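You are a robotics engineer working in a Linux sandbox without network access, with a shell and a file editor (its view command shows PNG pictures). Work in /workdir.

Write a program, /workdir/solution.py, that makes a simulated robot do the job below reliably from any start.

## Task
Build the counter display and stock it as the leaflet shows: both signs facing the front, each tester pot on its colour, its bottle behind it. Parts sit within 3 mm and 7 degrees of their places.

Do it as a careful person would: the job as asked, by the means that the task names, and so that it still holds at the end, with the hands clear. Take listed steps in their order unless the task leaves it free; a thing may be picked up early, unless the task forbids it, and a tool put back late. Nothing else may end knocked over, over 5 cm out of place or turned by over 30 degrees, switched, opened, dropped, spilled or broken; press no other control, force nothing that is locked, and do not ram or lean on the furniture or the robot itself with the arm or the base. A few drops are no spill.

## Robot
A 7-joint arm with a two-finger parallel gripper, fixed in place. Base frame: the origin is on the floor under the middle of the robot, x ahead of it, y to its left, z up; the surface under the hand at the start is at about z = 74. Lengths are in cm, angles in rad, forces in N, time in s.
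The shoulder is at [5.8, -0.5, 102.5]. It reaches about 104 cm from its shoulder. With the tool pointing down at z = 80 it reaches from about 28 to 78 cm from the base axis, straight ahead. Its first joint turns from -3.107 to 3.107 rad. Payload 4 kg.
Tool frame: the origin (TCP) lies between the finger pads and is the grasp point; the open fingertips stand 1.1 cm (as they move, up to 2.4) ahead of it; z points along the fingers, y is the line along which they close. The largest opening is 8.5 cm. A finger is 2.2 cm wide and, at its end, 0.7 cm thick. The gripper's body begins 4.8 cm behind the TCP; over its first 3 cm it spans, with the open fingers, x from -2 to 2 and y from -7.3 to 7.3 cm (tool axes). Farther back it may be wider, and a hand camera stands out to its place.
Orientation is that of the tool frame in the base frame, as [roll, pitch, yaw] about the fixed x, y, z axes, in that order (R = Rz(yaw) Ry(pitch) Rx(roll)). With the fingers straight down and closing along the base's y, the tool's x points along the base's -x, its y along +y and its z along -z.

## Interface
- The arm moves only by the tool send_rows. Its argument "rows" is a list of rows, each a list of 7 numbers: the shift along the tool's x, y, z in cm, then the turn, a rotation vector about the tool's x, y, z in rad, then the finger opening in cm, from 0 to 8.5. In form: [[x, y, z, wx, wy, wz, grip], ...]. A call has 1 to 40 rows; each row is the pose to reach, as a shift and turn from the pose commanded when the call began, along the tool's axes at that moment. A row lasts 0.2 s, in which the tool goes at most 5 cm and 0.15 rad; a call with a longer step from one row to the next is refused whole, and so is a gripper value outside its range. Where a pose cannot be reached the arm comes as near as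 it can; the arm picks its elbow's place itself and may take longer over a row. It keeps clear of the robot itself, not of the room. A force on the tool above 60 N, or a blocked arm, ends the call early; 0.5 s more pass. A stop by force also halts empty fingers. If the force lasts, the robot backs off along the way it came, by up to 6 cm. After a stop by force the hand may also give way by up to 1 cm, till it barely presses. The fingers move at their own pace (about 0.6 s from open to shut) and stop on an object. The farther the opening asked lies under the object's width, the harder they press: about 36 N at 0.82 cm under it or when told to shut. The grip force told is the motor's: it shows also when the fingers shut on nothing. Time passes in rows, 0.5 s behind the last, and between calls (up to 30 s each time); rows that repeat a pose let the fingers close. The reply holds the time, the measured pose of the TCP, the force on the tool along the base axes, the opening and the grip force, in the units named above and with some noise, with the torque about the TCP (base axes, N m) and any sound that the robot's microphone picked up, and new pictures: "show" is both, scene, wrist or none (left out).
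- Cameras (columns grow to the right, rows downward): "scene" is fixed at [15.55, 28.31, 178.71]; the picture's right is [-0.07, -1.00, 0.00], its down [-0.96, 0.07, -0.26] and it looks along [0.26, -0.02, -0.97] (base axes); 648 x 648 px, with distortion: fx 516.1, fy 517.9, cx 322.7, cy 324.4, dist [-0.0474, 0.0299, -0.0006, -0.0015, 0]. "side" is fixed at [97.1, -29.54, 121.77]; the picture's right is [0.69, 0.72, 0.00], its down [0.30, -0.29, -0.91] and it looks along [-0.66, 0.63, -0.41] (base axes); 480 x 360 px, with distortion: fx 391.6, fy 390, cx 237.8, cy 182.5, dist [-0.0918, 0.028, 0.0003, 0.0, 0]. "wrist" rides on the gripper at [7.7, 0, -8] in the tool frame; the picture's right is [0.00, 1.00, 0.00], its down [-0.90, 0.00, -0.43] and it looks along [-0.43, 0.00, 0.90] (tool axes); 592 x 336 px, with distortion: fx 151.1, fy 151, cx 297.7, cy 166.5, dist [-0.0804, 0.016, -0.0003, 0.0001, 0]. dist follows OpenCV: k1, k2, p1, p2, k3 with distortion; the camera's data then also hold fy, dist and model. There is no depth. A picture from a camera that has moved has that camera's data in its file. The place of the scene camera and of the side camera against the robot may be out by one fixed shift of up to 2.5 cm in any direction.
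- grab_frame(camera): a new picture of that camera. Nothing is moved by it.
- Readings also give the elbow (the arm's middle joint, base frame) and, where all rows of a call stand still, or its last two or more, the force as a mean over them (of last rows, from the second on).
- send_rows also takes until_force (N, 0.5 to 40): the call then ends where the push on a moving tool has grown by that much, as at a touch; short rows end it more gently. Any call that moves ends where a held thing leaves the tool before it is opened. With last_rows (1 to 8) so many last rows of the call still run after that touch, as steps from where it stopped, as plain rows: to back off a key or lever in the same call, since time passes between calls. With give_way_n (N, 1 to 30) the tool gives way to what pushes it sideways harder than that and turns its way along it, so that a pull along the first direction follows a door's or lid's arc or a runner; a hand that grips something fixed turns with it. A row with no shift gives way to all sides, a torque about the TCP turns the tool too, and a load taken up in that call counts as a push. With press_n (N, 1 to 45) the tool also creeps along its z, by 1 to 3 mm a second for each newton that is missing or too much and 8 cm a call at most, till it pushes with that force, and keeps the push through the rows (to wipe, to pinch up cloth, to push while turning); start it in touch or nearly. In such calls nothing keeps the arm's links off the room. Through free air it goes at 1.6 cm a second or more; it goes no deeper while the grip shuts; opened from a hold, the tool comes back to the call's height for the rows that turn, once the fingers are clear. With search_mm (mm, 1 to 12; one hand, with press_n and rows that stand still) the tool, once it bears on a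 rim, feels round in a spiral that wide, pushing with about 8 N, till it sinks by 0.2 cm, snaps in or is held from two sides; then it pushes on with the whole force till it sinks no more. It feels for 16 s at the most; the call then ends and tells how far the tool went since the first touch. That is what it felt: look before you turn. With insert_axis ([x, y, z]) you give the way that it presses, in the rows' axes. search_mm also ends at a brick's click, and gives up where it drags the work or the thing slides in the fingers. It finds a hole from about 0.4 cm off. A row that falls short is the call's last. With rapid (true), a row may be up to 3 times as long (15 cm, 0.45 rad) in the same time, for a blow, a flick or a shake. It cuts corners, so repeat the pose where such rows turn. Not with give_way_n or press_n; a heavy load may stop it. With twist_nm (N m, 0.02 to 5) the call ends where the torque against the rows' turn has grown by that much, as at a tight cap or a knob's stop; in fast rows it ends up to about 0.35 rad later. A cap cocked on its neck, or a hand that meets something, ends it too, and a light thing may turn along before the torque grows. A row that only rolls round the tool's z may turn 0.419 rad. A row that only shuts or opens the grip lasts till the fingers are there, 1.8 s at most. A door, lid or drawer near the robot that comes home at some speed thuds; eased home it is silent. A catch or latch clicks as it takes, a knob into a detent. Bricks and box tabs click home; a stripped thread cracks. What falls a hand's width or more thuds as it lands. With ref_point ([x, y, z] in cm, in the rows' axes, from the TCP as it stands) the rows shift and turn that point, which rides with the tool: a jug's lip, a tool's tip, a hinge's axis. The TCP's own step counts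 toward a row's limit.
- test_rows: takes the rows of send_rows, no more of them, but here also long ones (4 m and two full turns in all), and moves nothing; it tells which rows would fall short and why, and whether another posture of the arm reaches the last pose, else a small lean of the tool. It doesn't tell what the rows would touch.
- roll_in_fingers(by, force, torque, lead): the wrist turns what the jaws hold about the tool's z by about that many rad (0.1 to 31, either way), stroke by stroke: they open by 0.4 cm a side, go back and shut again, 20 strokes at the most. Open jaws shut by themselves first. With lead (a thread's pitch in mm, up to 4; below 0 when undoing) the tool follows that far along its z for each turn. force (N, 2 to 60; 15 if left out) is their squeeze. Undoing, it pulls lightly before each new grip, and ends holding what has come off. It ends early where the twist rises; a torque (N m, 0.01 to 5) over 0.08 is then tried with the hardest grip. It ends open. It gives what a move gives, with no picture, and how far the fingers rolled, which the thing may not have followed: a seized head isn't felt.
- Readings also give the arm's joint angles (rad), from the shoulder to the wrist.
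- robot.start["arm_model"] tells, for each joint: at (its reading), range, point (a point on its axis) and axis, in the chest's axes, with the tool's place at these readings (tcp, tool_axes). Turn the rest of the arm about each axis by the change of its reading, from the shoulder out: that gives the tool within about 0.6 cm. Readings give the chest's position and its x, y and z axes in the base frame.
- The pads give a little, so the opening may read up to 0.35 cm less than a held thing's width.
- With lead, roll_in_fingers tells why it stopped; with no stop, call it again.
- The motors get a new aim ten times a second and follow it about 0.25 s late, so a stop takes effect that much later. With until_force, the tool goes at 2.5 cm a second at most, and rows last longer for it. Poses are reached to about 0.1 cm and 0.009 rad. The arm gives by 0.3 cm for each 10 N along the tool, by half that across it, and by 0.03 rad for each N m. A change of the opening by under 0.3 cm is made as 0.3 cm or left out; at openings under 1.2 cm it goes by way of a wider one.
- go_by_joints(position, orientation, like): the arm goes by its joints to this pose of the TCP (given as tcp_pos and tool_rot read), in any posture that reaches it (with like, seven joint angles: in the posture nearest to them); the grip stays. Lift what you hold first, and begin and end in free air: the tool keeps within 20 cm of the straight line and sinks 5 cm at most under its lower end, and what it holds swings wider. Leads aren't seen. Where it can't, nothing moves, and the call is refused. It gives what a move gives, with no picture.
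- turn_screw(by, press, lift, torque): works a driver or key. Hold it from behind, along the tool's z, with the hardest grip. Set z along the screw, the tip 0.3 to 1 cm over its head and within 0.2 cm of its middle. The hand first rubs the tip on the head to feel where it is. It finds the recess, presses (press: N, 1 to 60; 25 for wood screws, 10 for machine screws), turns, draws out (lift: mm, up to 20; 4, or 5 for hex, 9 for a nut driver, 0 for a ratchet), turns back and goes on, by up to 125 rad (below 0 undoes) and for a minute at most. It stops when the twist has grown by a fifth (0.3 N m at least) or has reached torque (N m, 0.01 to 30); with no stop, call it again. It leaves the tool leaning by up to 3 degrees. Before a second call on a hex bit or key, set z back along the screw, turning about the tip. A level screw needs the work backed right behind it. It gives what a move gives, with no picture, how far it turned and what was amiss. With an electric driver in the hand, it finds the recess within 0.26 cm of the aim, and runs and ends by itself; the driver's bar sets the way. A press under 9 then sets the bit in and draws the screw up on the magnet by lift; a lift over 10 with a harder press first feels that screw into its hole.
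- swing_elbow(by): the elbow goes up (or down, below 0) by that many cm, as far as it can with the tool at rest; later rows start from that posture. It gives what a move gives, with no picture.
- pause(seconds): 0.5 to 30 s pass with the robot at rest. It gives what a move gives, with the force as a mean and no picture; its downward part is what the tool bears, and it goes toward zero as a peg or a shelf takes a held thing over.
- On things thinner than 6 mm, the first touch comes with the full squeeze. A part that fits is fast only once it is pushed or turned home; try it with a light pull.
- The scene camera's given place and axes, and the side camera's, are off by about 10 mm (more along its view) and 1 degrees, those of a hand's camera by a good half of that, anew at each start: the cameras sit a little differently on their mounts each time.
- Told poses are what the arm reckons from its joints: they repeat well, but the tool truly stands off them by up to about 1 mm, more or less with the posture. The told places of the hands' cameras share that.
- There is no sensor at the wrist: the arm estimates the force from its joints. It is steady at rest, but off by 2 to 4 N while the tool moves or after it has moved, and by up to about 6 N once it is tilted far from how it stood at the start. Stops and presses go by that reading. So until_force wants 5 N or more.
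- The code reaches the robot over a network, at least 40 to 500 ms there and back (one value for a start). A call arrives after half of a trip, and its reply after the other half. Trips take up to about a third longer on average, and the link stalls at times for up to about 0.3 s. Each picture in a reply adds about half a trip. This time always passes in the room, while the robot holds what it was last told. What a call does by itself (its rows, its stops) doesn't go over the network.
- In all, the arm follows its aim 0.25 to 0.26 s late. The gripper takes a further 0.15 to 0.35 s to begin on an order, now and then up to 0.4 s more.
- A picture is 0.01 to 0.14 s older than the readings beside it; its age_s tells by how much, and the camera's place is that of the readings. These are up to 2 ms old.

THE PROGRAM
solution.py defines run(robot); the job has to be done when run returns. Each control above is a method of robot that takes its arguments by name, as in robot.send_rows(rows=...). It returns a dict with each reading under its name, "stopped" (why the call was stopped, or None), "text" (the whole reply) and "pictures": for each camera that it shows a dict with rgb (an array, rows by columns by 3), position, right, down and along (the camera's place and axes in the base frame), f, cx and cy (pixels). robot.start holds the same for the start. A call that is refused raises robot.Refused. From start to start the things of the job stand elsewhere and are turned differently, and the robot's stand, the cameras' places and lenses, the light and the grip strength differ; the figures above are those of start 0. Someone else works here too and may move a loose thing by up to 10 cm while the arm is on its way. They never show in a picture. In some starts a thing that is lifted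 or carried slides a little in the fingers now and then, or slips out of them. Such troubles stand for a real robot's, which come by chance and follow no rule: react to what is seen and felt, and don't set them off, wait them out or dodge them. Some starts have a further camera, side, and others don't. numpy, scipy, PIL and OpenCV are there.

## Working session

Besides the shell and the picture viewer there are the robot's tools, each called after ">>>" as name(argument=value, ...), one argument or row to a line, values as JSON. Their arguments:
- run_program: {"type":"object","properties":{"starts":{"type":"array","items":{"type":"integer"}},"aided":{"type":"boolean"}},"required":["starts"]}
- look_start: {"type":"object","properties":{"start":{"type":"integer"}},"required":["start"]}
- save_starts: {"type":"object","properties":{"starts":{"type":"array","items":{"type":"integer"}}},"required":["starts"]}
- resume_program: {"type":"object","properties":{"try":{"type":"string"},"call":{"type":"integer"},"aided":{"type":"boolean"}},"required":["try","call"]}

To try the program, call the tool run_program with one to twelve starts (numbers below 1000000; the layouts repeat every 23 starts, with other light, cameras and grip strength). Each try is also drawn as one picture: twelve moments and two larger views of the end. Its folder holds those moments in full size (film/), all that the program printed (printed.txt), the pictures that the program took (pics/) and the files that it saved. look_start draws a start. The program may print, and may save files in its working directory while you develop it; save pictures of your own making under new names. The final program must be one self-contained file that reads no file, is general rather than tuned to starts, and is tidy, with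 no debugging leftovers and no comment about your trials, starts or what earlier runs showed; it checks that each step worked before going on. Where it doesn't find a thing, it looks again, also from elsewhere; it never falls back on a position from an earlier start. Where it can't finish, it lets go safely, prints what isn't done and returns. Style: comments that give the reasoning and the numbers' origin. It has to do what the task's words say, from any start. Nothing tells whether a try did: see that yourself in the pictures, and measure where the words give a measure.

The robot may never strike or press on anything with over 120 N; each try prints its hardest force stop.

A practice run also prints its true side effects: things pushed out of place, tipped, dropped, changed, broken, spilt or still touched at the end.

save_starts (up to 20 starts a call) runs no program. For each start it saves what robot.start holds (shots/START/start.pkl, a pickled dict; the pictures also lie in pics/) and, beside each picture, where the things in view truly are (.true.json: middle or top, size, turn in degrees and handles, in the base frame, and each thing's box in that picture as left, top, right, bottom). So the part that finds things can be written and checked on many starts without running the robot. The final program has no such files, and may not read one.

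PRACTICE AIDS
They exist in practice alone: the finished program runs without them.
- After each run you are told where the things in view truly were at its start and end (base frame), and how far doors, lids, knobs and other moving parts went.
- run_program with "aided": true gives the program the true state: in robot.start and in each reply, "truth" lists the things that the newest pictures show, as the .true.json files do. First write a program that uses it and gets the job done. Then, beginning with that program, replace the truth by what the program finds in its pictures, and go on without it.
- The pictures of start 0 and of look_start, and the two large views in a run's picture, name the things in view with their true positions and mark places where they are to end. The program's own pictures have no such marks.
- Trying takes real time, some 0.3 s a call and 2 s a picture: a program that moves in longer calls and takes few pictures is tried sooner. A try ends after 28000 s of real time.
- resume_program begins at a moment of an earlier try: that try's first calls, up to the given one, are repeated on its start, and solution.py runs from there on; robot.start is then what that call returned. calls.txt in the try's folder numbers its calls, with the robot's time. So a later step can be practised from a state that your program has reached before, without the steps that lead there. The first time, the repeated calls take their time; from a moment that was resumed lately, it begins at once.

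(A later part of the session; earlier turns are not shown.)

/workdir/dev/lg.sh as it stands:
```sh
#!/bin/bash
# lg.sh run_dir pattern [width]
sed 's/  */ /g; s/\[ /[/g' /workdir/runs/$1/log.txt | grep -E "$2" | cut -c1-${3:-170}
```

```bash
cd /workdir/dev && cat p4_job.py
```

```text
# ---------------------------------------------------------------- the job

TABLE = 74.0  # as told; the base's fitted pose gives the exact height
LOOSE = np.array([2, 2, 2, 0.03, 0.03, 0.1])  # doubt in a pose while the camera is uncorrected
PINCH = 0.8  # from the fingertips to the point of the pads that is aimed at the part
TURNS = np.arange(24) * np.pi / 12

# width: between the fingers; opening: on the way in; low: height of the fingertips on the part;
# headings: groups of tool headings on the part that its symmetry makes alike;
# floor: height of the part's foot over the table in its tray; sunk: depth in its holder; depth: of its hole.
Handling = collections.namedtuple("Handling", "width opening low headings leans floor sunk depth")
LEANS = (0, -0.2, 0.2, -0.4, 0.4, -0.55)
HANDLING = {
    # By its edges: across its faces the hand would be too wide to pass the header board behind it.
    SIDE: Handling(5.4, 6.2, 3.3, [[np.pi / 2, -np.pi / 2]], LEANS, 0.6, 1.05, 1.0),
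    STEP: Handling(5.6, 7.0, 0.25, [[0], [np.pi]], LEANS[:5], 0.4, 0, 1.0),
    HEADER: Handling(0.5, 2.6, 9.5, [[0], [np.pi]], LEANS, 0.6, 1.05, 1.0),
    SIGN: Handling(0.4, 2.2, 1.35, [[0], [np.pi]], LEANS[:5], 0.6, 1.05, 1.0),
    POT: Handling(3.4, 4.6, 1.4, [TURNS], LEANS, 0.4, 0, 1.0),
    # By its cap, which keeps the hand above the header board.
    BOTTLE: Handling(2.1, 3.8, 5.3, [TURNS], LEANS, 0.4, 0, 1.0),
}


class Trouble(Exception):
    pass


class Job:
    def __init__(self, robot):
        self.robot, self.arm = robot, Arm(robot)
        self.base, self.table, self.walls = Thing(BASE), TABLE, []
        self.sides = [Thing(SIDE), Thing(SIDE)]
        self.step, self.header, self.sign = Thing(STEP), Thing(HEADER), Thing(SIGN)
        self.bottles, self.pots = [Thing(BOTTLE) for _ in range(5)], [Thing(POT) for _ in range(5)]
        self.parts = [self.step, self.header, self.sign, *self.sides, *self.pots, *self.bottles]
        self.things = [self.base, *self.parts]
        self.held = self.in_hand = None

    def relocate(self, thing, place):
        """Takes a new pose for the thing, and moves what has been put on it along."""
        for other in self.things:
            if other.host is thing:
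                self.relocate(other, place @ inv(thing.place) @ other.place)
        thing.place = place

    def others(self, *but):
        return [t for t in self.things if t.place is not None and t not in but]

    # ------------------------------------------------------------ keeping clear

    def clearance(self, tools, opening, but=(), load=None):
        """The least gap, up to 3 cm, between the room and the hand (with its load) at these poses."""
        skin = hand_shape(round(opening, 1)).skin
        if load is not None:
            skin = np.vstack([skin, load])
        points = np.vstack([apply(tool, skin) for tool in tools])
        least = min([3.0, points[:, 2].min() - self.table] + [wall.distance(points).min() for wall in self.walls])
        for thing in self.others(*but):
            near = norm(points - apply(thing.place, UP * thing.shape.height / 2), axis=1) < norm(thing.shape.half) + 5
            if near.any():
                least = min(least, thing.distance(points[near]).min())
        return least

    def load(self):
        return None if self.held is None else apply(self.in_hand, self.held.shape.skin)

    def go(self, goal, grip=None, **options):
        """Goes up, across and down, as low as leaves 2 cm of room."""
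        arm = self.arm
        load = self.load()
        opening = max(arm.width, grip or 0)
        for z in np.arange(max(arm.tool[2, 3], goal[2, 3]), self.table + 40, 1.5):
            up, across = (raised(T, z - T[2, 3]) for T in (arm.tool, goal))
            way = arm.path([up, across], eased=False)[len(arm.path([up], eased=False)):]
            # An empty hand also stays over a bottle's height, in case one has been moved into its way.
            high = self.held or z > self.table + 12 or norm(goal[:2, 3] - arm.tool[:2, 3]) < 5
            if high and self.clearance(way, opening, [self.held], load) > 2:
                break
        route = [T for T, other in ((up, arm.tool), (across, goal)) if T[2, 3] > other[2, 3] + 0.1]
        self.move(*route, goal, grip=grip, **options)

    def move(self, *goals, **options):
        if not self.arm.move(*goals, **options):
            raise Trouble(self.arm.reply["stopped"])

    # ------------------------------------------------------------ finding

    def look(self, goal, grip=None):
        self.go(goal, grip=None if self.held else grip, rest=3, show="wrist")
        return self.view()

    def view(self):
        if self.held:
            self.held.place = self.arm.tool @ self.in_hand
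        return self.arm.view()

    def look_over(self, bearing, turn=0.0, lean=-0.5, radius=40):
        """A wide view from 26 cm over the table, well over the tallest part."""
        at = self.arm.shoulder + radius * np.array([np.cos(bearing), np.sin(bearing), 0])
        return self.look(tool_pose((*at[:2], self.table + 26), bearing + turn, lean), grip=0)

    def sight_base(self, view, middle, radius):
        fits = [Fit(self.base, guess, [view], LOOSE, (14, 9, 5, 3, 2, 1.5))
                for guess, _ in candidates(self.base, pose(self.table * UP), [view], middle, radius, 3)]
        return [(view, fit.place) for fit in sorted(fits, key=lambda f: -f.support) if fit.support > 0.75][:1]

    def survey(self):
        """Finds the base, corrects the hand camera on it, reads its colours and finds the parts."""
        arm, scene = self.arm, self.robot.start["pictures"]["scene"]
        aim = scene["position"] + np.array(scene["along"]) * (self.table - scene["position"][2]) / scene["along"][2]
        for shift in (0, -0.7, 0.7, -1.4, 1.4):
            view = self.look_over(np.arctan2(*(aim - arm.shoulder)[1::-1]) + shift)
            sightings = self.sight_base(view, view.camera[:3, 3], 40)
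            if sightings:
                break
        else:
            raise Trouble("the base is nowhere to be seen")
        middle = sightings[0][1][:3, 3]
        bearing = np.arctan2(*(middle - arm.shoulder)[1::-1])
        views = [view] + [self.look_over(bearing + d, t, lean, r) for d, t, lean, r in
                          ((-0.5, 0, -0.5, 40), (-0.3, -1.5, -0.2, 52), (0.5, 0, -0.5, 40), (0.3, 1.5, -0.2, 52))]
        for view in views[1:]:
            sightings += self.sight_base(view, middle, 6)
        self.base.place = calibrate(arm.lens, sightings)
        self.table = self.base.place[2, 3]
        note("cal", len(sightings), arm.lens.fix, off_truth(self.base))  #D
        self.read_colours(views)
        for thing in self.parts:
            self.spot(thing, views, middle, 45)
        self.fence()
        middle = self.base.place[:3, 3] + BASE.height * UP
        sightings = sightings[:1]
        for turn, lean, distance in ((1.5, 0.3, 18), (1.5, -0.4, 17), (0, -0.3, 17), (-1.6, 0, 18), (-2.6, 0.3, 18)):
            goal = arm.aimed(middle, bearing + turn, lean, distance)
            while self.clearance([goal], 0) < 2.5:
                goal = raised(goal, 1)
            view = self.look(goal)
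            fit = Fit(self.base, self.base.place, [view], [1, 1, 1, 0.02, 0.02, 0.03], (7, 4, 2, 1.5), self.others(self.base))
            if fit.support > 0.75:
                sightings.append((view, fit.place))
        self.base.place = calibrate(arm.lens, sightings)
        self.table = self.base.place[2, 3]
        note("cal", len(sightings), arm.lens.fix, off_truth(self.base))  #D

    def read_colours(self, views):
        """Takes the grey table and trays for white, then gives each tester the hue of its well's dot."""
        line = np.arange(-30, 31)
        ground = np.stack([*np.meshgrid(line, line), np.zeros((61, 61))], -1) + self.base.place[:3, 3]
        colours = np.vstack([view.sample(view.project(ground))[view.sees(ground)] for view in views])
        colours = colours[colours.min(1) > 50]
        self.arm.lens.white = np.median(colours / colours.mean(1, keepdims=True), axis=0)
        for i, (pot, bottle) in enumerate(zip(self.pots, self.bottles)):
            dot = apply(self.base.place, 0.4 * around(8) + [(i - 2) * PITCH, BASE_WELL_Y, 1])
            pot.hue = bottle.hue = np.angle(hue_of(colour_at(dot, views)))
        note("hues", np.degrees([p.hue for p in self.pots]))  #D

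    def fence(self):
        """Keeps the hand from the leaflet, which leans back from just beyond the far end of the parts."""
        self.away = away = self.step.place[:3, 0] * np.sign(self.step.place[:3, 0] @ (self.base.place[:3, 3] - self.arm.shoulder))
        far = max((apply(t.place, t.shape.skin) @ away).max() for t in (self.base, self.step))
        foot = self.base.place[:3, 3] + away * (far + 4 - self.base.place[:3, 3] @ away)
        self.walls = [Thing(Shape("leaflet", [Solid((10, 0, 16), (20, 50, 32))], 0), pose(foot, np.arctan2(*away[1::-1]), 0.2))]

    def is_right(self, thing, place, views):
        """Whether a tester there has the thing's colour, or a sign there its print on the front."""
        shape = thing.shape
        if thing.hue is not None:
            top = apply(place, 0.65 * shape.top.half[0] * around(12) + shape.height * UP)
            hue = hue_of(colour_at(top, views))
            return abs(hue) > 0.04 and abs(wrap(np.angle(hue) - thing.hue)) < 0.45
        return True

    def spot(self, thing, views, middle, radius):
        """Looks for a part standing in these views. Tells whether it is there."""
        how, others = HANDLING[thing.shape], self.others(thing)
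        thing.sunk, fits = how.sunk, []
        slack = [2, 2, 0.3, 0.003, 0.003, 0.3] if not how.sunk else [2, 2, 0.05, 0.05, 0.003, 0.3]
        for guess, score in candidates(thing, pose((self.table + how.floor) * UP), views, middle, radius, 8):
            fit = Fit(thing, guess, views, slack, others=others)
            core = apply(fit.place, UP * (thing.shape.height - 0.3))
            if all(t.distance(core) > 0.5 for t in others) and self.is_right(thing, fit.place, views):
                fits.append((fit.support + score, fit))
        fits.sort(key=lambda f: -f[0])
        note("spot", thing.shape.name, [(round(float(s), 2), round(f.support, 2), f.expected) for s, f in fits[:3]], off_truth(thing, fits[0][1].place) if fits else "")  #D
        if not fits or fits[0][1].support < 0.5:
            return False
        thing.place = fits[0][1].place
        return True

    def look_at(self, point, heading, lean=-0.3, distance=24):
        """A view of the point, from higher up if the hand has no room there."""
        goal = self.arm.within_reach(self.arm.aimed(point, heading, lean, distance))
        while self.clearance([goal], self.arm.width if self.held else 0, [self.held], self.load()) < 2:
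            goal = self.arm.within_reach(raised(goal, 1))
        return self.look(goal, 0)

    def find_base(self):
        middle = self.base.place[:3, 3]
        bearing = np.arctan2(*(middle - self.arm.shoulder)[1::-1])
        for turn in (0, -1.3, 1.3):
            view = self.look_at(middle, bearing + turn, -0.3, 30)
            for guess, _ in candidates(self.base, pose(self.table * UP), [view], middle, 14, 4):
                riders = [Thing(t.shape, guess @ inv(self.base.place) @ t.place) for t in self.things if t.host]
                fit = Fit(self.base, guess, [view], reaches=(8, 5, 3, 2, 1.5), others=riders + [self.held] * bool(self.held))
                note("base?", fit.support, off_truth(self.base, fit.place))  #D
                if fit.support > 0.75:
                    return self.relocate(self.base, fit.place)
        raise Trouble("the base is nowhere to be seen")

    def draw_base(self, length):
        """Draws the base toward the robot, along the trays, with the shut fingers in its middle well."""
        shift = -length * self.away
        self.find_base()
        well = apply(self.base.place, (0, BASE_WELL_Y, BASE.height - 0.55))
        tools = [tool_pose(well, heading, lean) @ pose((0, 0, -tip_ahead(0))) for heading in TURNS for lean in (0, -0.2)]
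        tools = [T for T in tools if self.arm.overreach(raised(T, 6)) < 0 and abs(self.arm.winding(T)) < 2]
        tool = max(tools, key=lambda T: min(self.clearance([raised(T, dz) for dz in (0, 4, 8)], 0, [self.base]), 1.2) + 0.1 * T[2, 2] * -1 - 0.01 * abs(self.arm.winding(T)))
        self.go(raised(tool, 4), grip=0)
        if self.arm.move(tool, pace=0.4, until_force=8):
            # The fingers have about 0.7 cm of play in the well.
            self.arm.move(pose(shift - 0.7 * self.away) @ tool, pace=0.4, until_force=25)
            self.arm.move(pose(0.4 * self.away) @ self.arm.tool)
        self.move(raised(self.arm.tool, 5), pace=1.5)
        self.relocate(self.base, pose(shift) @ self.base.place)
        self.find_base()

    def find(self, thing):
        """Looks for a thing around its last place, then all over the table."""
        last, thing.place = thing.place, None
        middle = (self.base.place if last is None else last)[:3, 3]
        bearing = np.arctan2(*(middle - self.arm.shoulder)[1::-1])
        views = [self.look_at(middle, bearing + turn) for turn in (-1.2, 1.2)]
        if not self.spot(thing, views, middle, 14):
            views = [self.look_over(bearing + d) for d in (-0.5, 0, 0.5)]
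            if not self.spot(thing, views, middle, 45):
                raise Trouble("not found")

    # ------------------------------------------------------------ taking and putting

    def plan(self, thing, host, seat):
        """The grasp (tool in the part's frame) and the seat turned to suit it, with the most room and view."""
        how, shape = HANDLING[thing.shape], thing.shape

        def grasp_for(heading, lean):
            pinch = how.low + PINCH * np.cos(lean) + 1.1 * abs(np.sin(lean))
            return tool_pose(pinch * UP, heading, lean) @ pose((0, 0, PINCH - tip_ahead(how.width)))

        def cost(tool, opening, seen, lift):
            if self.arm.overreach(raised(tool, lift)) > 0:
                return np.inf
            gap = self.clearance([raised(tool, dz) for dz in (0, 1.5, 4, 8)], opening, [thing])
            hover = raised(tool, 3)
            camera = hover @ self.arm.lens.mount
            view = View({"rgb": np.zeros((336, 592, 1))}, self.arm.lens, hover, [])
            points = apply(seen.place, seen.shape.edges(apply(inv(seen.place), camera[:3, 3]))[0])
            share = view.sees(points, self.others(seen, thing)).mean() if len(points) else 0
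            return 0.5 / max(gap, 0.01) + 2 * max(abs(self.arm.winding(tool)) - 2.2, 0) + 1.5 * (1 - share)

        plans = []
        for headings, lean in itertools.product(how.headings, how.leans):
            grasps = [grasp_for(heading, lean) for heading in headings]
            take = [cost(thing.place @ g, how.opening, thing, 6 if shape.period else 9) for g in grasps]
            if min(take) < np.inf:
                put = [cost(host.place @ seat @ g, how.width + 0.7, host, 4) for g in grasps]
                i, j = np.argmin(take), np.argmin(put)
                plans.append((take[i] + put[j] + abs(lean + 0.05), grasps[i], seat @ pose(yaw=headings[j] - headings[i]), (lean, take[i], put[j])))
        best = min(plans, key=lambda p: p[0])
        if best[0] == np.inf:
            self.draw_base(3.5)
            return self.plan(thing, host, seat)
        note("plan", shape.name, np.array(best[3]), "wind", self.arm.winding(thing.place @ best[1]), self.arm.winding(host.place @ best[2] @ best[1]))  #D
        return best[1:3]

    def refit(self, thing, views, slack, reaches=(5, 3, 2, 1.5)):
        fit = Fit(thing, thing.place, views, slack, reaches, self.others(thing))
        note("fit", thing.shape.name, "sup", fit.support, fit.expected, "d", untwist(inv(thing.place) @ fit.place), off_truth(thing, fit.place))  #D
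        if fit.support > 0.45:
            self.relocate(thing, fit.place)
        return fit.support > 0.45

    def face(self, sign):
        """Looks at a sign's face, and at the other if this one is blank; turns its pose to have the print in front."""
        if (self.base.place[:3, 3] - sign.place[:3, 3]) @ sign.place[:3, 1] > 0:
            sign.place = sign.place @ pose(yaw=np.pi)
        faces = []
        for _ in range(2):
            view = self.look_at(apply(sign.place, sign.shape.height * 0.6 * UP), yaw_of(sign.place) - np.pi / 2, 0.4, 17)
            if not self.refit(sign, [view], [1, 1, 0.03, 0.03, 0.003, 0.1]):
                raise Trouble("moved")
            faces.append((print_on(sign, view, self.others(sign)), sign.place, view))
            note("print", faces[-1][0])  #D
            if faces[-1][0] > 0.2:
                break
            sign.place = sign.place @ pose(yaw=np.pi)
        _, sign.place, view = max(faces, key=lambda face: face[0])
        return view

    def take(self, thing, host, seat):
        arm, how = self.arm, HANDLING[thing.shape]
        views = [self.face(thing)] if thing.shape in (HEADER, SIGN) else []
        grasp, seat = self.plan(thing, host, seat)
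        over = thing.shape.height - how.low
        slack = [1, 1, 0.03 if how.sunk else 0.3, 0.03 if how.sunk else 0.003, 0.003, 0.1]
        views.append(self.look(raised(thing.place @ grasp, max(over + 3, 9 - how.low)), how.opening))
        if not self.refit(thing, views[-1:], slack):
            raise Trouble("moved")
        self.move(raised(thing.place @ grasp, over + 1), rest=1)
        arrived = arm.move(thing.place @ grasp, pace=0.5, until_force=8, rest=3, show="wrist")
        views.append(arm.view())
        if not (arrived and Fit(thing, thing.place, views[-1:], slack, others=self.others(thing)).support > 0.45 and self.refit(thing, views, slack)):
            arm.move(raised(arm.tool, over + 3), pace=1.5)
            raise Trouble("moved late")
        arm.stay(6, grip=how.width - 1, show="wrist")
        note("closed", arm.width, arm.reply["finger_force"])  #D
        self.refit(thing, [arm.view()], [0.1, 0.1, 0.02, 0.01, 0.01, 0.03])
        self.held, self.in_hand = thing, inv(arm.tool) @ thing.place
        note("in hand", untwist(grasp @ self.in_hand))  #D
        self.move(pose(3 * thing.place[:3, 2]) @ arm.tool, pace=0.7, rest=3, show="wrist")
        thing.sunk = 0
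        self.check_hand(arm.view())
        return seat

    def check_hand(self, view):
        thing = self.held
        thing.place = self.arm.tool @ self.in_hand
        loose = Fit(thing, thing.place, [view], [0.5, 0.5, 0.5, 0.1, 0.1, 0.1], (12, 8, 5, 3, 2, 1.5), self.others(thing))
        note("HAND", thing.shape.name, off_truth(thing), "loose", loose.support, untwist(inv(thing.place) @ loose.place), "w", self.arm.width)  #D
        if not self.refit(thing, [view], [0.05, 0.05, 0.05, 0.01, 0.01, 0.01]) and loose.support > 0.5:
            thing.place = loose.place
        self.in_hand = inv(self.arm.tool) @ thing.place

    def put(self, host, seat):
        arm, thing = self.arm, self.held
        how = HANDLING[thing.shape]

        def over_seat(dz):
            return raised(host.place @ seat, dz) @ inv(self.in_hand)

        def off_seat():
            return untwist(inv(host.place @ seat) @ arm.tool @ self.in_hand)

        for _ in range(3):
            view = self.look(over_seat(how.depth + 3))
            self.check_hand(view)
            if self.refit(host, [view], [0.5, 0.5, 0.05, 0.003, 0.003, 0.03]):
                break
            note("HOST MOVED")  #D
            self.find_base()
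        else:
            raise Trouble("host moved")
        self.move(over_seat(how.depth + 0.5), rest=3, show="wrist")
        view = arm.view()
        self.check_hand(view)
        self.refit(host, [view], [0.1, 0.1, 0.05, 0.003, 0.003, 0.01])
        arm.move(over_seat(-0.3), pace=0.12, until_force=6)
        note("DOWN", off_seat())  #D
        down = (-arm.tool[2, :3]).tolist()
        if off_seat()[2] > 0.45:
            arm.stay(10, press_n=10, search_mm=3, insert_axis=down, show="wrist")
            note("SEARCHED", off_seat())  #D
            self.check_hand(arm.view())
            if off_seat()[2] > 0.45:
                raise Trouble("not in")
        arm.move(raised(arm.tool, 0.1))
        arm.stay(5, grip=how.width + 0.7)
        thing.host = host
        self.held, thing.place, thing.sunk = None, host.place @ seat, how.depth * (thing.shape is not STEP)
        arm.move(raised(arm.tool, thing.shape.height - how.low + 2), pace=1.5, rest=3, show="wrist")
        view = arm.view()
        self.refit(host, [view], [0.5, 0.5, 0.05, 0.003, 0.003, 0.03])
        self.refit(thing, [view], [0.1, 0.1, 0.1, 0.01, 0.01, 0.01])
        note("SEATED", untwist(inv(host.place @ seat) @ thing.place))  #D

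    def steps(self):
        """The leaflet's steps in its order: the part, what it goes into, and its pose in that."""
        def seat(thing, host, x, y, yaw=0.0):
            return thing, host, pose((x, y, host.shape.height - HANDLING[thing.shape].depth), yaw)

        base, step = self.base, self.step
        return ([seat(side, base, s * SLOT_X, BASE_SLOT_Y, np.pi / 2) for side, s in zip(self.sides, (-1, 1))]
                + [(step, base, pose((0, BASE_SLOT_Y, BASE.height + 4.5))), seat(self.header, step, 0, STEP_GROOVE_Y)]
                + [seat(bottle, step, (i - 2) * PITCH, STEP_WELL_Y) for i, bottle in enumerate(self.bottles)]
                + [seat(pot, base, (i - 2) * PITCH, BASE_WELL_Y) for i, pot in enumerate(self.pots)]
                + [seat(self.sign, base, 0, BASE_GROOVE_Y)])

    def build(self):
        self.survey()
        failed = []
        for thing, host, seat in self.steps():
            note("=====", thing.shape.name)  #D
            if host in failed or thing is self.step and failed:
                failed.append(thing)
                continue
            for attempt in range(3):
                try:
                    if thing.place is None or attempt:
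                        self.find(thing)
                    self.put(host, self.take(thing, host, seat))
                    break
                except Trouble as trouble:
                    note("TROUBLE", thing.shape.name, trouble, self.arm.tool[:3, 3])  #D
                    if self.held:
                        self.arm.stay(3, show="wrist"); self.arm.view(); note("DROP", off_truth(thing, self.arm.tool @ self.in_hand))
                        at = (self.arm.tool @ self.in_hand)[:3, 3]
                        self.held, thing.place = None, None
                        self.arm.stay(5, grip=self.arm.width + 2)
                        self.arm.move(self.arm.within_reach(raised(self.arm.tool, 10)), pace=1.5)
                        for turn in (-1.2, 0, 1.2):
                            self.look_at(np.array([at[0], at[1], 76]), self.arm.bearing(self.arm.tool) + turn)
                        thing.place = pose(at)
                        note("REST", off_truth(thing))
                        thing.place = None
                        failed.append(thing)
                        break
            else:
                failed.append(thing)


def run(robot):
    job = Job(robot)
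    try:
        job.build()
    finally:
        dump(job)  #D
```

```bash
cd /workdir; ls runs | tail -30; cat dev/t_run.py dev/t_common.py; for s in 1 2 3 4 5 6 7 8; do echo "#### $s"; dev/lg.sh 009_start$s "=====|TROUBLE|DROP|REST|HOST MOVED|base\?|SEARCHED|left the" 200 | awk '/=====/{printf "%s;", $2; next} {print "\n" $0}'; echo; done
```

```text
003_start0
004_start0
005_start1
005_start14
005_start16
005_start2
005_start21
005_start3
005_start4
005_start5
005_start8
005_start9
006_start0
007_start0
007_start3
008_start0
008_start3
008_start4
009_start1
009_start2
009_start3
009_start4
009_start5
009_start6
009_start7
009_start8
from t_common import *
def load_run(name):
    D=pickle.load(open(f'/workdir/runs/{name}/dump.pkl','rb'))
    lens=Lens.__new__(Lens); lens.__dict__.update(D['lens'])
    V=[]
    for d in D['views']:
        v=View(d,lens,d['tool'],[Thing(hand_shape(round(d['width'],1)),d['tool'])]); v.truth=d['truth']; v.width=d['width']; V.append(v)
    return V,D
SH={'display base':BASE,'display step':STEP,'display side':SIDE,'header board':HEADER,'front sign':SIGN,'tester pot':POT,'tester bottle':BOTTLE}
def truepose(t):
    shape=SH[t['name']]
    return pose(np.array(t['centre'])-[0,0,shape.height/2],np.radians(t['yaw']+(90 if shape is SIDE else 0)))
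def show(name,idx,n=3,f=1.05,crop=None):
    V,D=load_run(name); ims=[]
    for i in idx:
        im=V[i].rgb[...,::-1].astype(np.uint8)
        if crop: im=im[crop[1]:crop[3],crop[0]:crop[2]]
        im=cv2.resize(im,None,fx=f,fy=f,interpolation=cv2.INTER_CUBIC); cv2.putText(im,str(i),(5,20),0,.7,(0,0,255),2); ims.append(im)
    tile(ims,n)
if __name__=='__main__':
    a=sys.argv
    show(a[1],[int(x) for x in a[2].split(',')],int(a[3]) if len(a)>3 else 3,float(a[4]) if len(a)>4 else 1.05,[int(x) for x in a[5].split(',')] if len(a)>5 else None)
import pickle,glob,sys,time
exec(open('/workdir/dev/p1_geom.py').read()+open('/workdir/dev/p2_vision.py').read())
np.set_printoptions(precision=3,suppress=True,linewidth=200)
def toolof(rep): r=rep['tool_rot']; return pose(rep['tcp_pos'],r[2],r[1],r[0])
def mkview(rep,lens): T=toolof(rep); return View(rep['pictures']['wrist'],lens,T,[Thing(hand_shape(rep['width']),T)])
def draw(view,items,f=3,others=(),crop=None):
    im=cv2.resize(view.rgb[...,::-1].astype(np.uint8),None,fx=f,fy=f,interpolation=cv2.INTER_CUBIC); allp=[]
    for shape,T in items:
        P=apply(T,shape.edges(apply(inv(T),view.camera[:3,3]))[0])
        if not len(P): continue
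        s=view.sees(P,others); U=view.project(P); allp.append(U)
        for u,o in zip(U,s): cv2.circle(im,tuple(np.round((np.clip(u,-50,2000)+.5)*f-.5).astype(int)),1,(0,0,255) if o else (255,128,0),-1)
    if crop:
        U=np.vstack(allp); c=(U.min(0)+U.max(0))/2*f; im=cv2.getRectSubPix(im,crop,(float(c[0]),float(c[1])))
    return im
def tile(ims,n,name='/tmp/a.png'):
    ims=list(ims)
    while len(ims)%n: ims.append(ims[0]*0)
    cv2.imwrite(name,np.vstack([np.hstack(ims[i:i+n]) for i in range(0,len(ims),n)]))
#### 1
side;side;
SEARCHED [-0.032 0.13 0.069 0.009 -0.004 0. ]
step;header;
SEARCHED [0.058 -0.278 0.05 0.014 -0.002 0.004]
bottle;bottle;bottle;
HOST MOVED

base? 0.976 truth-off [-0.11 0.01 -0.06] tilt 0

HOST MOVED

base? 0.976 truth-off [-0.15 -0.01 -0.06] tilt 0

HOST MOVED

base? 0.97 truth-off [-0.12 -0. -0.06] tilt 0

TROUBLE bottle host moved [47.71 37.48 93.52]

DROP truth-off [-0.1 -0.02 -0.87] tilt 6

REST truth-off [-6.9 -0.38 3.95] tilt 0
bottle;bottle;pot;pot;pot;pot;
#### 2
side;side;step;header;
SEARCHED [0.09 -0.077 -0.055 0.009 0.004 0.005]
bottle;
SEARCHED [0.021 -0.238 -0.334 0.005 0.003 -0.002]
bottle;bottle;bottle;bottle;
HOST MOVED

base? 0.937 truth-off [-0. -0.09 -0.07] tilt 0

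HOST MOVED

base? 0.939 truth-off [0.01 -0.08 -0.06] tilt 0

SEARCHED [-0.084 -0.257 0.832 -0. -0.015 -0.007]

TROUBLE bottle not in [59.32 25.3 89.45]

DROP truth-off [-0.15 0.06 -0.35] tilt 1

REST truth-off [3.97 -3.17 0.46] tilt 0
pot;pot;pot;pot;pot;front;
#### 3
side;side;
SEARCHED [-0.094 0.368 1.752 -0.006 0.022 0.049]

TROUBLE side not in [71.12 28.5 81.19]

DROP truth-off [0.19 -0.22 -0.03] tilt 6

REST truth-off [0.78 0.66 0.3 ] tilt 13
step;header;bottle;bottle;bottle;bottle;bottle;pot;pot;pot;pot;
SEARCHED [-0.121 -0.089 -0.054 -0.003 0.002 -0.006]
pot;
TROUBLE pot moved late [76.37 20.4 82.82]
front;
TROUBLE front sign moved [34.98 58.62 86.24]

TROUBLE front sign moved [34.98 58.69 86.19]

TROUBLE front sign moved [34.96 58.6 86.21]

#### 4
side;side;step;header;bottle;bottle;bottle;bottle;
 [346s] rows 10 [57.83 10.11 85. ] F [-0.2 0.1 0.4] M [0.07 -0.02 0.22] w 1.07 ff 0.1 q [0.5 0.9 0.6 1.3 -0.3 1.3 0.6] stopped in row 7: the held thing left the tool; the commanded pose is now the mea

TROUBLE bottle stopped in row 7: the held thing left the tool; the commanded pose is now the measured one [57.83 10.11 85. ]

DROP truth-off [-0.05 0.04 2.52] tilt 0

REST truth-off [-0.07 0.04 2.52] tilt 0
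bottle;pot;
SEARCHED [-0.309 -0.022 0.075 0.003 -0.009 0.008]
pot;
SEARCHED [0.031 0.179 0.057 0. -0.001 0.002]
pot;pot;
SEARCHED [-0.219 -0.279 0.109 0.001 0.01 0.003]
pot;
SEARCHED [-0.206 0.027 0.105 0.009 0.01 -0.005]
front;
 [636s] rows 10 [18.54 63.61 81.99] F [-0.6 1. 1.1] M [-0.04 0.14 -0.07] w 0.0 ff 16.5 q [1.6 0.8 0.2 1.4 0.1 0.6 -0.8] stopped in row 9: the held thing left the tool; the commanded pose is now the me

TROUBLE front sign stopped in row 9: the held thing left the tool; the commanded pose is now the measured one [18.54 63.61 81.99]

DROP truth-off [-0.04 0.22 3.39] tilt 10

REST truth-off [-0.07 0.25 3.4 ] tilt 10

#### 5
side;side;
#### 6
side;
TROUBLE side moved late [26.89 57.3 86.32]

TROUBLE side moved [31.77 53.92 85.31]

TROUBLE side moved [27.39 58.04 85.35]
side;
TROUBLE side moved [22.11 51.59 86.34]

TROUBLE side moved [22.16 52.52 85.33]

TROUBLE side moved [25.76 64.2 88.85]
step;header;bottle;bottle;bottle;bottle;bottle;pot;
 [213s] rows 29 [30.89 58.06 86.92] F [-3.7 -0.7 1.6] M [-0.07 -0.37 0. ] w 4.56 ff 0.1 q [1.3 0.9 0.2 0.9 -0. 1.3 -1.7] stopped in row 7: the held thing left the tool; the commanded pose is now the m

TROUBLE pot stopped in row 7: the held thing left the tool; the commanded pose is now the measured one [30.89 58.06 86.92]

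HOST MOVED

base? 0.901 truth-off [0.46 0.5 -0.97] tilt 0

SEARCHED [-0.098 -0.096 0.654 -0.002 -0.011 0. ]

TROUBLE pot not in [58.57 34.79 78.28]

DROP truth-off [0.04 -0.03 -1.35] tilt 4

REST truth-off [0.16 -0.14 -0.55] tilt 0
pot;
HOST MOVED

base? 0.82 truth-off [0.49 0.55 -0.96] tilt 0

HOST MOVED

base? 0.8 truth-off [0.5 0.55 -0.96] tilt 0

HOST MOVED

base? 0.817 truth-off [0.52 0.52 -0.97] tilt 0

TROUBLE pot host moved [50.49 26.25 93.03]

DROP truth-off [0.47 0.35 -1.1 ] tilt 5

REST truth-off [4.33 -0.53 13.11] tilt 69
pot;
TROUBLE pot moved late [60.44 11.76 82.74]

HOST MOVED

base? 0.813 truth-off [0.51 0.53 -0.97] tilt 0

HOST MOVED

base? 0.8 truth-off [0.5 0.53 -0.97] tilt 0

HOST MOVED

base? 0.848 truth-off [0.48 0.51 -0.97] tilt 0

TROUBLE pot host moved [50.54 26.24 93.14]

DROP truth-off [0.34 0.34 -1.24] tilt 17

REST truth-off [-3.71 -2.65 13.71] tilt 89
pot;
TROUBLE pot moved [69.73 20.12 85.63]

HOST MOVED

base? 0.747 truth-off [0.53 0.55 -0.97] tilt 0

base? 0.322 truth-off [5.8 4.28 -0.99] tilt 0

base? 0.483 truth-off [-3.5 -2.28 -1. ] tilt 0

base? 0.209 truth-off [7.12 8.59 -1.02] tilt 0

base? 0.804 truth-off [0.43 -0.32 -0.89] tilt 0

SEARCHED [0.053 1.502 1.5 -0.03 -0. -0.028]

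TROUBLE pot not in [46.77 25.04 78.92]

DROP truth-off [-0.1 -0.09 -2.29] tilt 36

REST truth-off [0.4 -2.75 -0.29] tilt 54
pot;
TROUBLE pot moved [74.07 24.42 85.91]

SEARCHED [0.314 -0.099 0.691 0.014 -0.001 -0.001]

TROUBLE pot not in [42.89 23.51 78.3 ]

DROP truth-off [0.13 -0.37 -1.3 ] tilt 1

REST truth-off [0.15 -0.37 -1.3 ] tilt 0
front;
TROUBLE front sign moved [35.99 64.37 84.5 ]

TROUBLE front sign moved [21.15 61.9 91.55]

TROUBLE front sign moved late [30.6 76.18 83.65]

#### 7
side;side;step;header;bottle;bottle;bottle;
SEARCHED [0.064 0.331 -0.041 0.006 -0.003 0. ]
bottle;bottle;
SEARCHED [-0.31 0.009 -0.105 -0.005 0.008 -0. ]
pot;
SEARCHED [0.084 0.115 0.101 0.016 -0.009 -0.002]
pot;
SEARCHED [0.166 0.26 0.122 0.003 0.005 0.008]
pot;
SEARCHED [0.125 0.206 0.096 0.003 0.015 0.012]
pot;
SEARCHED [-0.186 -0.19 0.062 0.013 0.003 -0.003]
pot;
SEARCHED [0.118 0.305 0.066 0. 0.005 -0.002]
front;
#### 8
side;side;
TROUBLE side not found [15.91 38.22 99.94]

TROUBLE side moved [36.79 38.81 86.37]
step;header;
SEARCHED [-0.06 0.289 -0.082 -0.006 0. -0.002]
bottle;bottle;bottle;
TROUBLE bottle not found [15.97 38.34 99.97]

TROUBLE bottle not found [15.98 38.4 99.83]

TROUBLE bottle not found [15.88 38.26 100.01]
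bottle;bottle;
SEARCHED [-0.473 -0.038 -0.078 -0.001 0.002 -0.003]
pot;
SEARCHED [-0.117 0.018 0.034 -0.02 0.008 0.046]
pot;
TROUBLE pot moved late [70.7 30.74 82.83]

SEARCHED [-0.147 0.071 0.039 -0.035 0.023 0.017]
pot;
SEARCHED [-0.167 -0.094 -0.009 -0.033 -0.004 0.074]
pot;
SEARCHED [-0.126 -0.066 -0.183 0.001 0.001 0.006]
pot;front;
TROUBLE front sign moved [35.28 43.31 92.43]

TROUBLE front sign moved [38.46 39.34 92.35]

TROUBLE front sign moved [49.01 23.83 83.37]
```

```bash
cd /workdir && for s in 1 2 3 4 5 6 7 8; do echo "#### $s"; dev/lg.sh 009_start$s "^cal|^hues" 200; done; dev/lg.sh 009_start6 "^spot" 200 | head -17;  dev/lg.sh 009_start8 "^spot" 200 | head -17; dev/lg.sh 009_start5 "^spot" 200 | head -17
```

```text
#### 1
cal 4 [0.159 0.516 -0.308 -0.001 0.005 -0.009 -0. -0.255 0.317 0.124] truth-off [-0.09 0.12 0.05] tilt 0
hues [-8.427 43.737 99.048 -173.247 -89.567]
cal 6 [0.141 0.097 -0.334 -0. 0.001 0.002 -0.001 -0.628 -1.456 0.182] truth-off [-0.04 0.07 -0.06] tilt 0
#### 2
cal 5 [-0.434 0.115 -0.43 0.017 0.014 -0.004 -0.001 -0.011 -0.092 0.11 ] truth-off [0.02 -0.09 -0.09] tilt 0
hues [-9.022 41.536 104.822 -172.352 -91.189]
cal 6 [-0.591 0.012 -0.549 0.018 0.015 -0.004 0.003 -0.373 -0.806 0.109] truth-off [0.01 -0.09 -0.07] tilt 0
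#### 3
cal 5 [0.149 -0.192 0.771 0.004 0.008 -0.012 -0.001 0.222 0.322 0.193] truth-off [0.07 -0.01 0.03] tilt 0
hues [-8.841 42.293 107.03 -172.697 -92.318]
cal 6 [-0.131 -0.474 0.74 0.007 0.008 -0.011 0.005 -1.011 -1.225 0.233] truth-off [0.07 -0.04 -0.07] tilt 0
#### 4
cal 5 [-0.078 0.32 -0.022 -0.008 -0.009 0.009 -0. -0.044 1.781 0.006] truth-off [-0.06 0.06 0.2 ] tilt 0
hues [-11.049 42.137 118.227 -172.663 -96.872]
cal 6 [-0.216 -0.135 0.075 -0.005 -0.009 0.01 0.005 -0.705 -0.659 -0.023] truth-off [-0.01 0.06 -0.08] tilt 0
#### 5
cal 5 [0.06 0.313 0.322 -0.003 -0.001 -0.006 -0.024 0.029 -0.071 0.112] truth-off [0.01 -0.04 0.23] tilt 0
hues [-7.444 38.482 106.486 -172.653 -92.103]
cal 6 [0.016 0.229 -0.525 -0.002 -0.002 -0.011 0.005 -0.479 -0.359 0.112] truth-off [0.06 -0.03 -0.02] tilt 0
#### 6
cal 5 [0.011 -0.432 -0.896 0.004 -0.007 0.005 -0.001 0.076 0.207 0.093] truth-off [0.05 0.06 -0.03] tilt 0
hues [-8.673 41.518 111.405 -172.004 -93.592]
cal 2 [-0.16 -1.345 -0.019 0.022 -0.006 0.005 -0.012 -0.305 -3.408 0.1 ] truth-off [-0.54 9.98 -1.02] tilt 0
#### 7
cal 5 [0.024 0.31 -1.325 -0.002 -0.003 -0.006 -0. 0.185 0.125 0.147] truth-off [0.06 0.01 0.18] tilt 0
hues [-7.239 41.007 98.862 -173.259 -89.854]
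cal 6 [-0.139 0.242 -1.222 0.003 -0.005 -0.008 0.003 -0.772 -0.676 0.227] truth-off [0.1 -0.01 -0.06] tilt 0
#### 8
cal 5 [0.32 -0.462 0.795 -0.004 -0.006 -0.001 -0.033 -0.096 -0.043 0.133] truth-off [-0.01 -0.06 -0. ] tilt 0
hues [-6.806 39.877 95.035 -174.368 -90.132]
cal 6 [0.14 -0.737 -0.593 -0.008 -0.005 -0.003 0.004 -0.659 -0.508 0.245] truth-off [0.01 -0.06 -0.08] tilt 0
spot step [(1.55, 0.97, 1232), (0.98, 0.6, 1232), (0.95, 0.58, 1232)] truth-off [0.02 0.04 -0.04] tilt 0
spot header board [(1.46, 0.87, 564), (0.8, 0.42, 256), (0.74, 0.42, 281)] truth-off [-0.09 0.29 -0.07] tilt 3
spot front sign [(1.6, 0.96, 244), (0.82, 0.54, 166), (0.79, 0.45, 177)] truth-off [0. 0.08 0.01] tilt 0
spot side [(1.48, 0.97, 212), (1.46, 0.98, 219), (1.0, 0.57, 237)] truth-off [-0.02 0.02 -0. ] tilt 0
spot side [(1.46, 0.98, 219), (1.0, 0.57, 237), (0.87, 0.47, 234)] truth-off [0. 0.03 -0. ] tilt 0
spot pot [(1.22, 0.83, 284), (0.59, 0.33, 284), (0.51, 0.38, 107)] truth-off [-0.02 0.08 -0.1 ] tilt 0
spot pot [(1.12, 0.82, 282), (0.72, 0.33, 283), (0.63, 0.37, 339)] truth-off [0.01 0.03 -0.13] tilt 0
spot pot [(1.07, 0.79, 283), (0.55, 0.39, 283), (0.38, 0.32, 140)] truth-off [0.04 -0.02 -0.15] tilt 0
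spot pot [(1.19, 0.73, 283), (0.79, 0.62, 107), (0.66, 0.33, 284)] truth-off [0.07 0.07 -0.12] tilt 0
spot pot [(1.03, 0.79, 281), (0.56, 0.34, 281)] truth-off [-0.03 0.05 -0.06] tilt 0
spot bottle [(1.12, 0.84, 373), (0.52, 0.37, 212), (0.47, 0.39, 212)] truth-off [-0.05 0.03 -0.12] tilt 0
spot bottle [(1.22, 0.85, 396), (0.61, 0.45, 361), (0.59, 0.42, 238)] truth-off [-0.03 0.07 -0.14] tilt 0
spot bottle [(0.94, 0.72, 348)] truth-off [0.07 0.1 -0. ] tilt 0
spot bottle [(1.1, 0.67, 406), (0.44, 0.31, 386), (0.4, 0.27, 387)] truth-off [0.03 0.06 -0.11] tilt 0
spot bottle [(0.96, 0.7, 392), (0.43, 0.35, 391)] truth-off [0.05 0.02 -0.15] tilt 0
spot side [(0.92, 0.57, 83), (0.81, 0.44, 64), (0.79, 0.43, 99)] truth-off [4.9 -3.41 -0.98] tilt 0
spot side [(0.9, 0.45, 62), (0.72, 0.36, 73), (0.63, 0.22, 54)] truth-off [20.3 -18.66 -0.97] tilt 0
spot step [(1.42, 0.95, 1232), (0.84, 0.55, 1232), (0.81, 0.53, 1232)] truth-off [0.11 -0.06 -0.08] tilt 0
spot header board [(0.84, 0.55, 505), (0.63, 0.27, 264), (0.61, 0.31, 162)] truth-off [0.05 0.19 -0.12] tilt 3
spot front sign [(0.85, 0.58, 154), (0.81, 0.51, 324), (0.72, 0.45, 168)] truth-off [9.47 -26.05 0.05] tilt 0
spot side [(0.85, 0.48, 196), (0.84, 0.44, 257), (0.82, 0.43, 257)] truth-off [7.48 15.28 0.05] tilt 0
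spot side [(0.85, 0.48, 196), (0.84, 0.44, 257), (0.82, 0.43, 257)] truth-off [7.48 15.28 0.05] tilt 0
spot pot [(1.16, 0.8, 284), (0.6, 0.35, 289), (0.31, 0.22, 111)] truth-off [-0.07 -0.08 -0.17] tilt 0
spot pot [(1.01, 0.68, 281), (0.74, 0.35, 282), (0.56, 0.29, 282)] truth-off [-0.03 -0.04 -0.21] tilt 0
spot pot [(0.87, 0.76, 282), (0.44, 0.34, 282)] truth-off [-0.11 0.05 -0.27] tilt 0
spot pot [(1.04, 0.54, 283), (0.62, 0.3, 283), (0.35, 0.22, 40)] truth-off [-0.01 -0.09 -0.26] tilt 0
spot pot [(0.98, 0.75, 284), (0.55, 0.34, 281)] truth-off [0.02 -0.05 -0.26] tilt 0
spot bottle [(0.85, 0.61, 419), (0.41, 0.31, 146), (0.24, 0.16, 312)] truth-off [-0.12 -0.08 -0.25] tilt 0
spot bottle [(0.97, 0.63, 388), (0.43, 0.28, 513), (0.42, 0.25, 208)] truth-off [-0.17 0. -0.67] tilt 0
spot bottle [] 
spot bottle [(0.94, 0.53, 398), (0.38, 0.26, 341), (0.36, 0.24, 297)] truth-off [-0.13 0.04 -0.17] tilt 0
spot bottle [(0.8, 0.58, 398), (0.28, 0.2, 395), (0.27, 0.21, 383)] truth-off [-0.22 0.08 -0.19] tilt 0
spot side [(0.8, 0.34, 105), (0.66, 0.22, 112), (0.66, 0.22, 108)] truth-off [33.84 -5.36 -0.03] tilt 0
spot side [(1.4, 0.92, 164), (1.1, 0.74, 239), (0.88, 0.48, 90)] truth-off [-0.04 -0.12 0.01] tilt 0
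spot step [(1.44, 0.96, 1236), (0.9, 0.61, 1190), (0.87, 0.57, 1236)] truth-off [0.03 -0.04 0.18] tilt 0
spot header board [(0.97, 0.6, 551), (0.69, 0.38, 241), (0.68, 0.3, 223)] truth-off [0.09 0.17 0.06] tilt 3
spot front sign [(1.4, 0.86, 244), (0.88, 0.59, 170), (0.86, 0.54, 131)] truth-off [0.03 -0.06 0.2 ] tilt 0
spot side [(1.26, 0.88, 217), (1.08, 0.68, 96), (0.75, 0.36, 80)] truth-off [0.17 -0.04 0.26] tilt 0
spot side [(1.08, 0.68, 96), (0.75, 0.36, 80), (0.72, 0.31, 107)] truth-off [47.2 26.58 0.28] tilt 0
spot pot [(1.14, 0.81, 284), (0.61, 0.35, 283), (0.42, 0.3, 206)] truth-off [0.01 -0.01 0.15] tilt 0
spot pot [(0.96, 0.71, 282), (0.71, 0.54, 195), (0.7, 0.33, 282)] truth-off [0.02 0. 0.04] tilt 0
spot pot [(1.03, 0.81, 281), (0.52, 0.37, 275)] truth-off [-0.07 0.01 0.13] tilt 0
spot pot [(1.14, 0.6, 286), (0.7, 0.35, 284), (0.58, 0.42, 108)] truth-off [0.05 -0.05 0.06] tilt 0
spot pot [(1.03, 0.77, 282), (0.55, 0.32, 282)] truth-off [-0.05 -0.05 0.08] tilt 0
spot bottle [(0.97, 0.7, 360), (0.44, 0.36, 223), (0.38, 0.3, 234)] truth-off [-0.17 0.01 0.19] tilt 0
spot bottle [(1.03, 0.69, 398), (0.55, 0.41, 362), (0.48, 0.34, 368)] truth-off [-0.03 0.03 -0.21] tilt 0
spot bottle [(0.85, 0.66, 345)] truth-off [-0.12 -0.01 0.1 ] tilt 0
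spot bottle [(1.07, 0.63, 381), (0.43, 0.3, 160), (0.39, 0.27, 375)] truth-off [-0.04 0.01 0.08] tilt 0
spot bottle [(0.89, 0.65, 363), (0.34, 0.27, 402), (0.29, 0.21, 361)] truth-off [-0.02 0.01 0.09] tilt 0
```

```bash
cd /workdir && ls runs/009_start6 runs/009_start6/film; cd dev; python3 t_run.py 009_start6 0,1,2,3,4,5,6,7,8 3 0.9
```

```text
runs/009_start6:
calls.txt
dump.pkl
film
film.png
log.txt
pics
printed.txt
solution.py

runs/009_start6/film:
00_0s.png
01_29s.png
02_86s.png
03_105s.png
04_147s.png
05_198s.png
06_252s.png
07_337s.png
08_419s.png
09_497s.png
10_619s.png
11_733s.png
```

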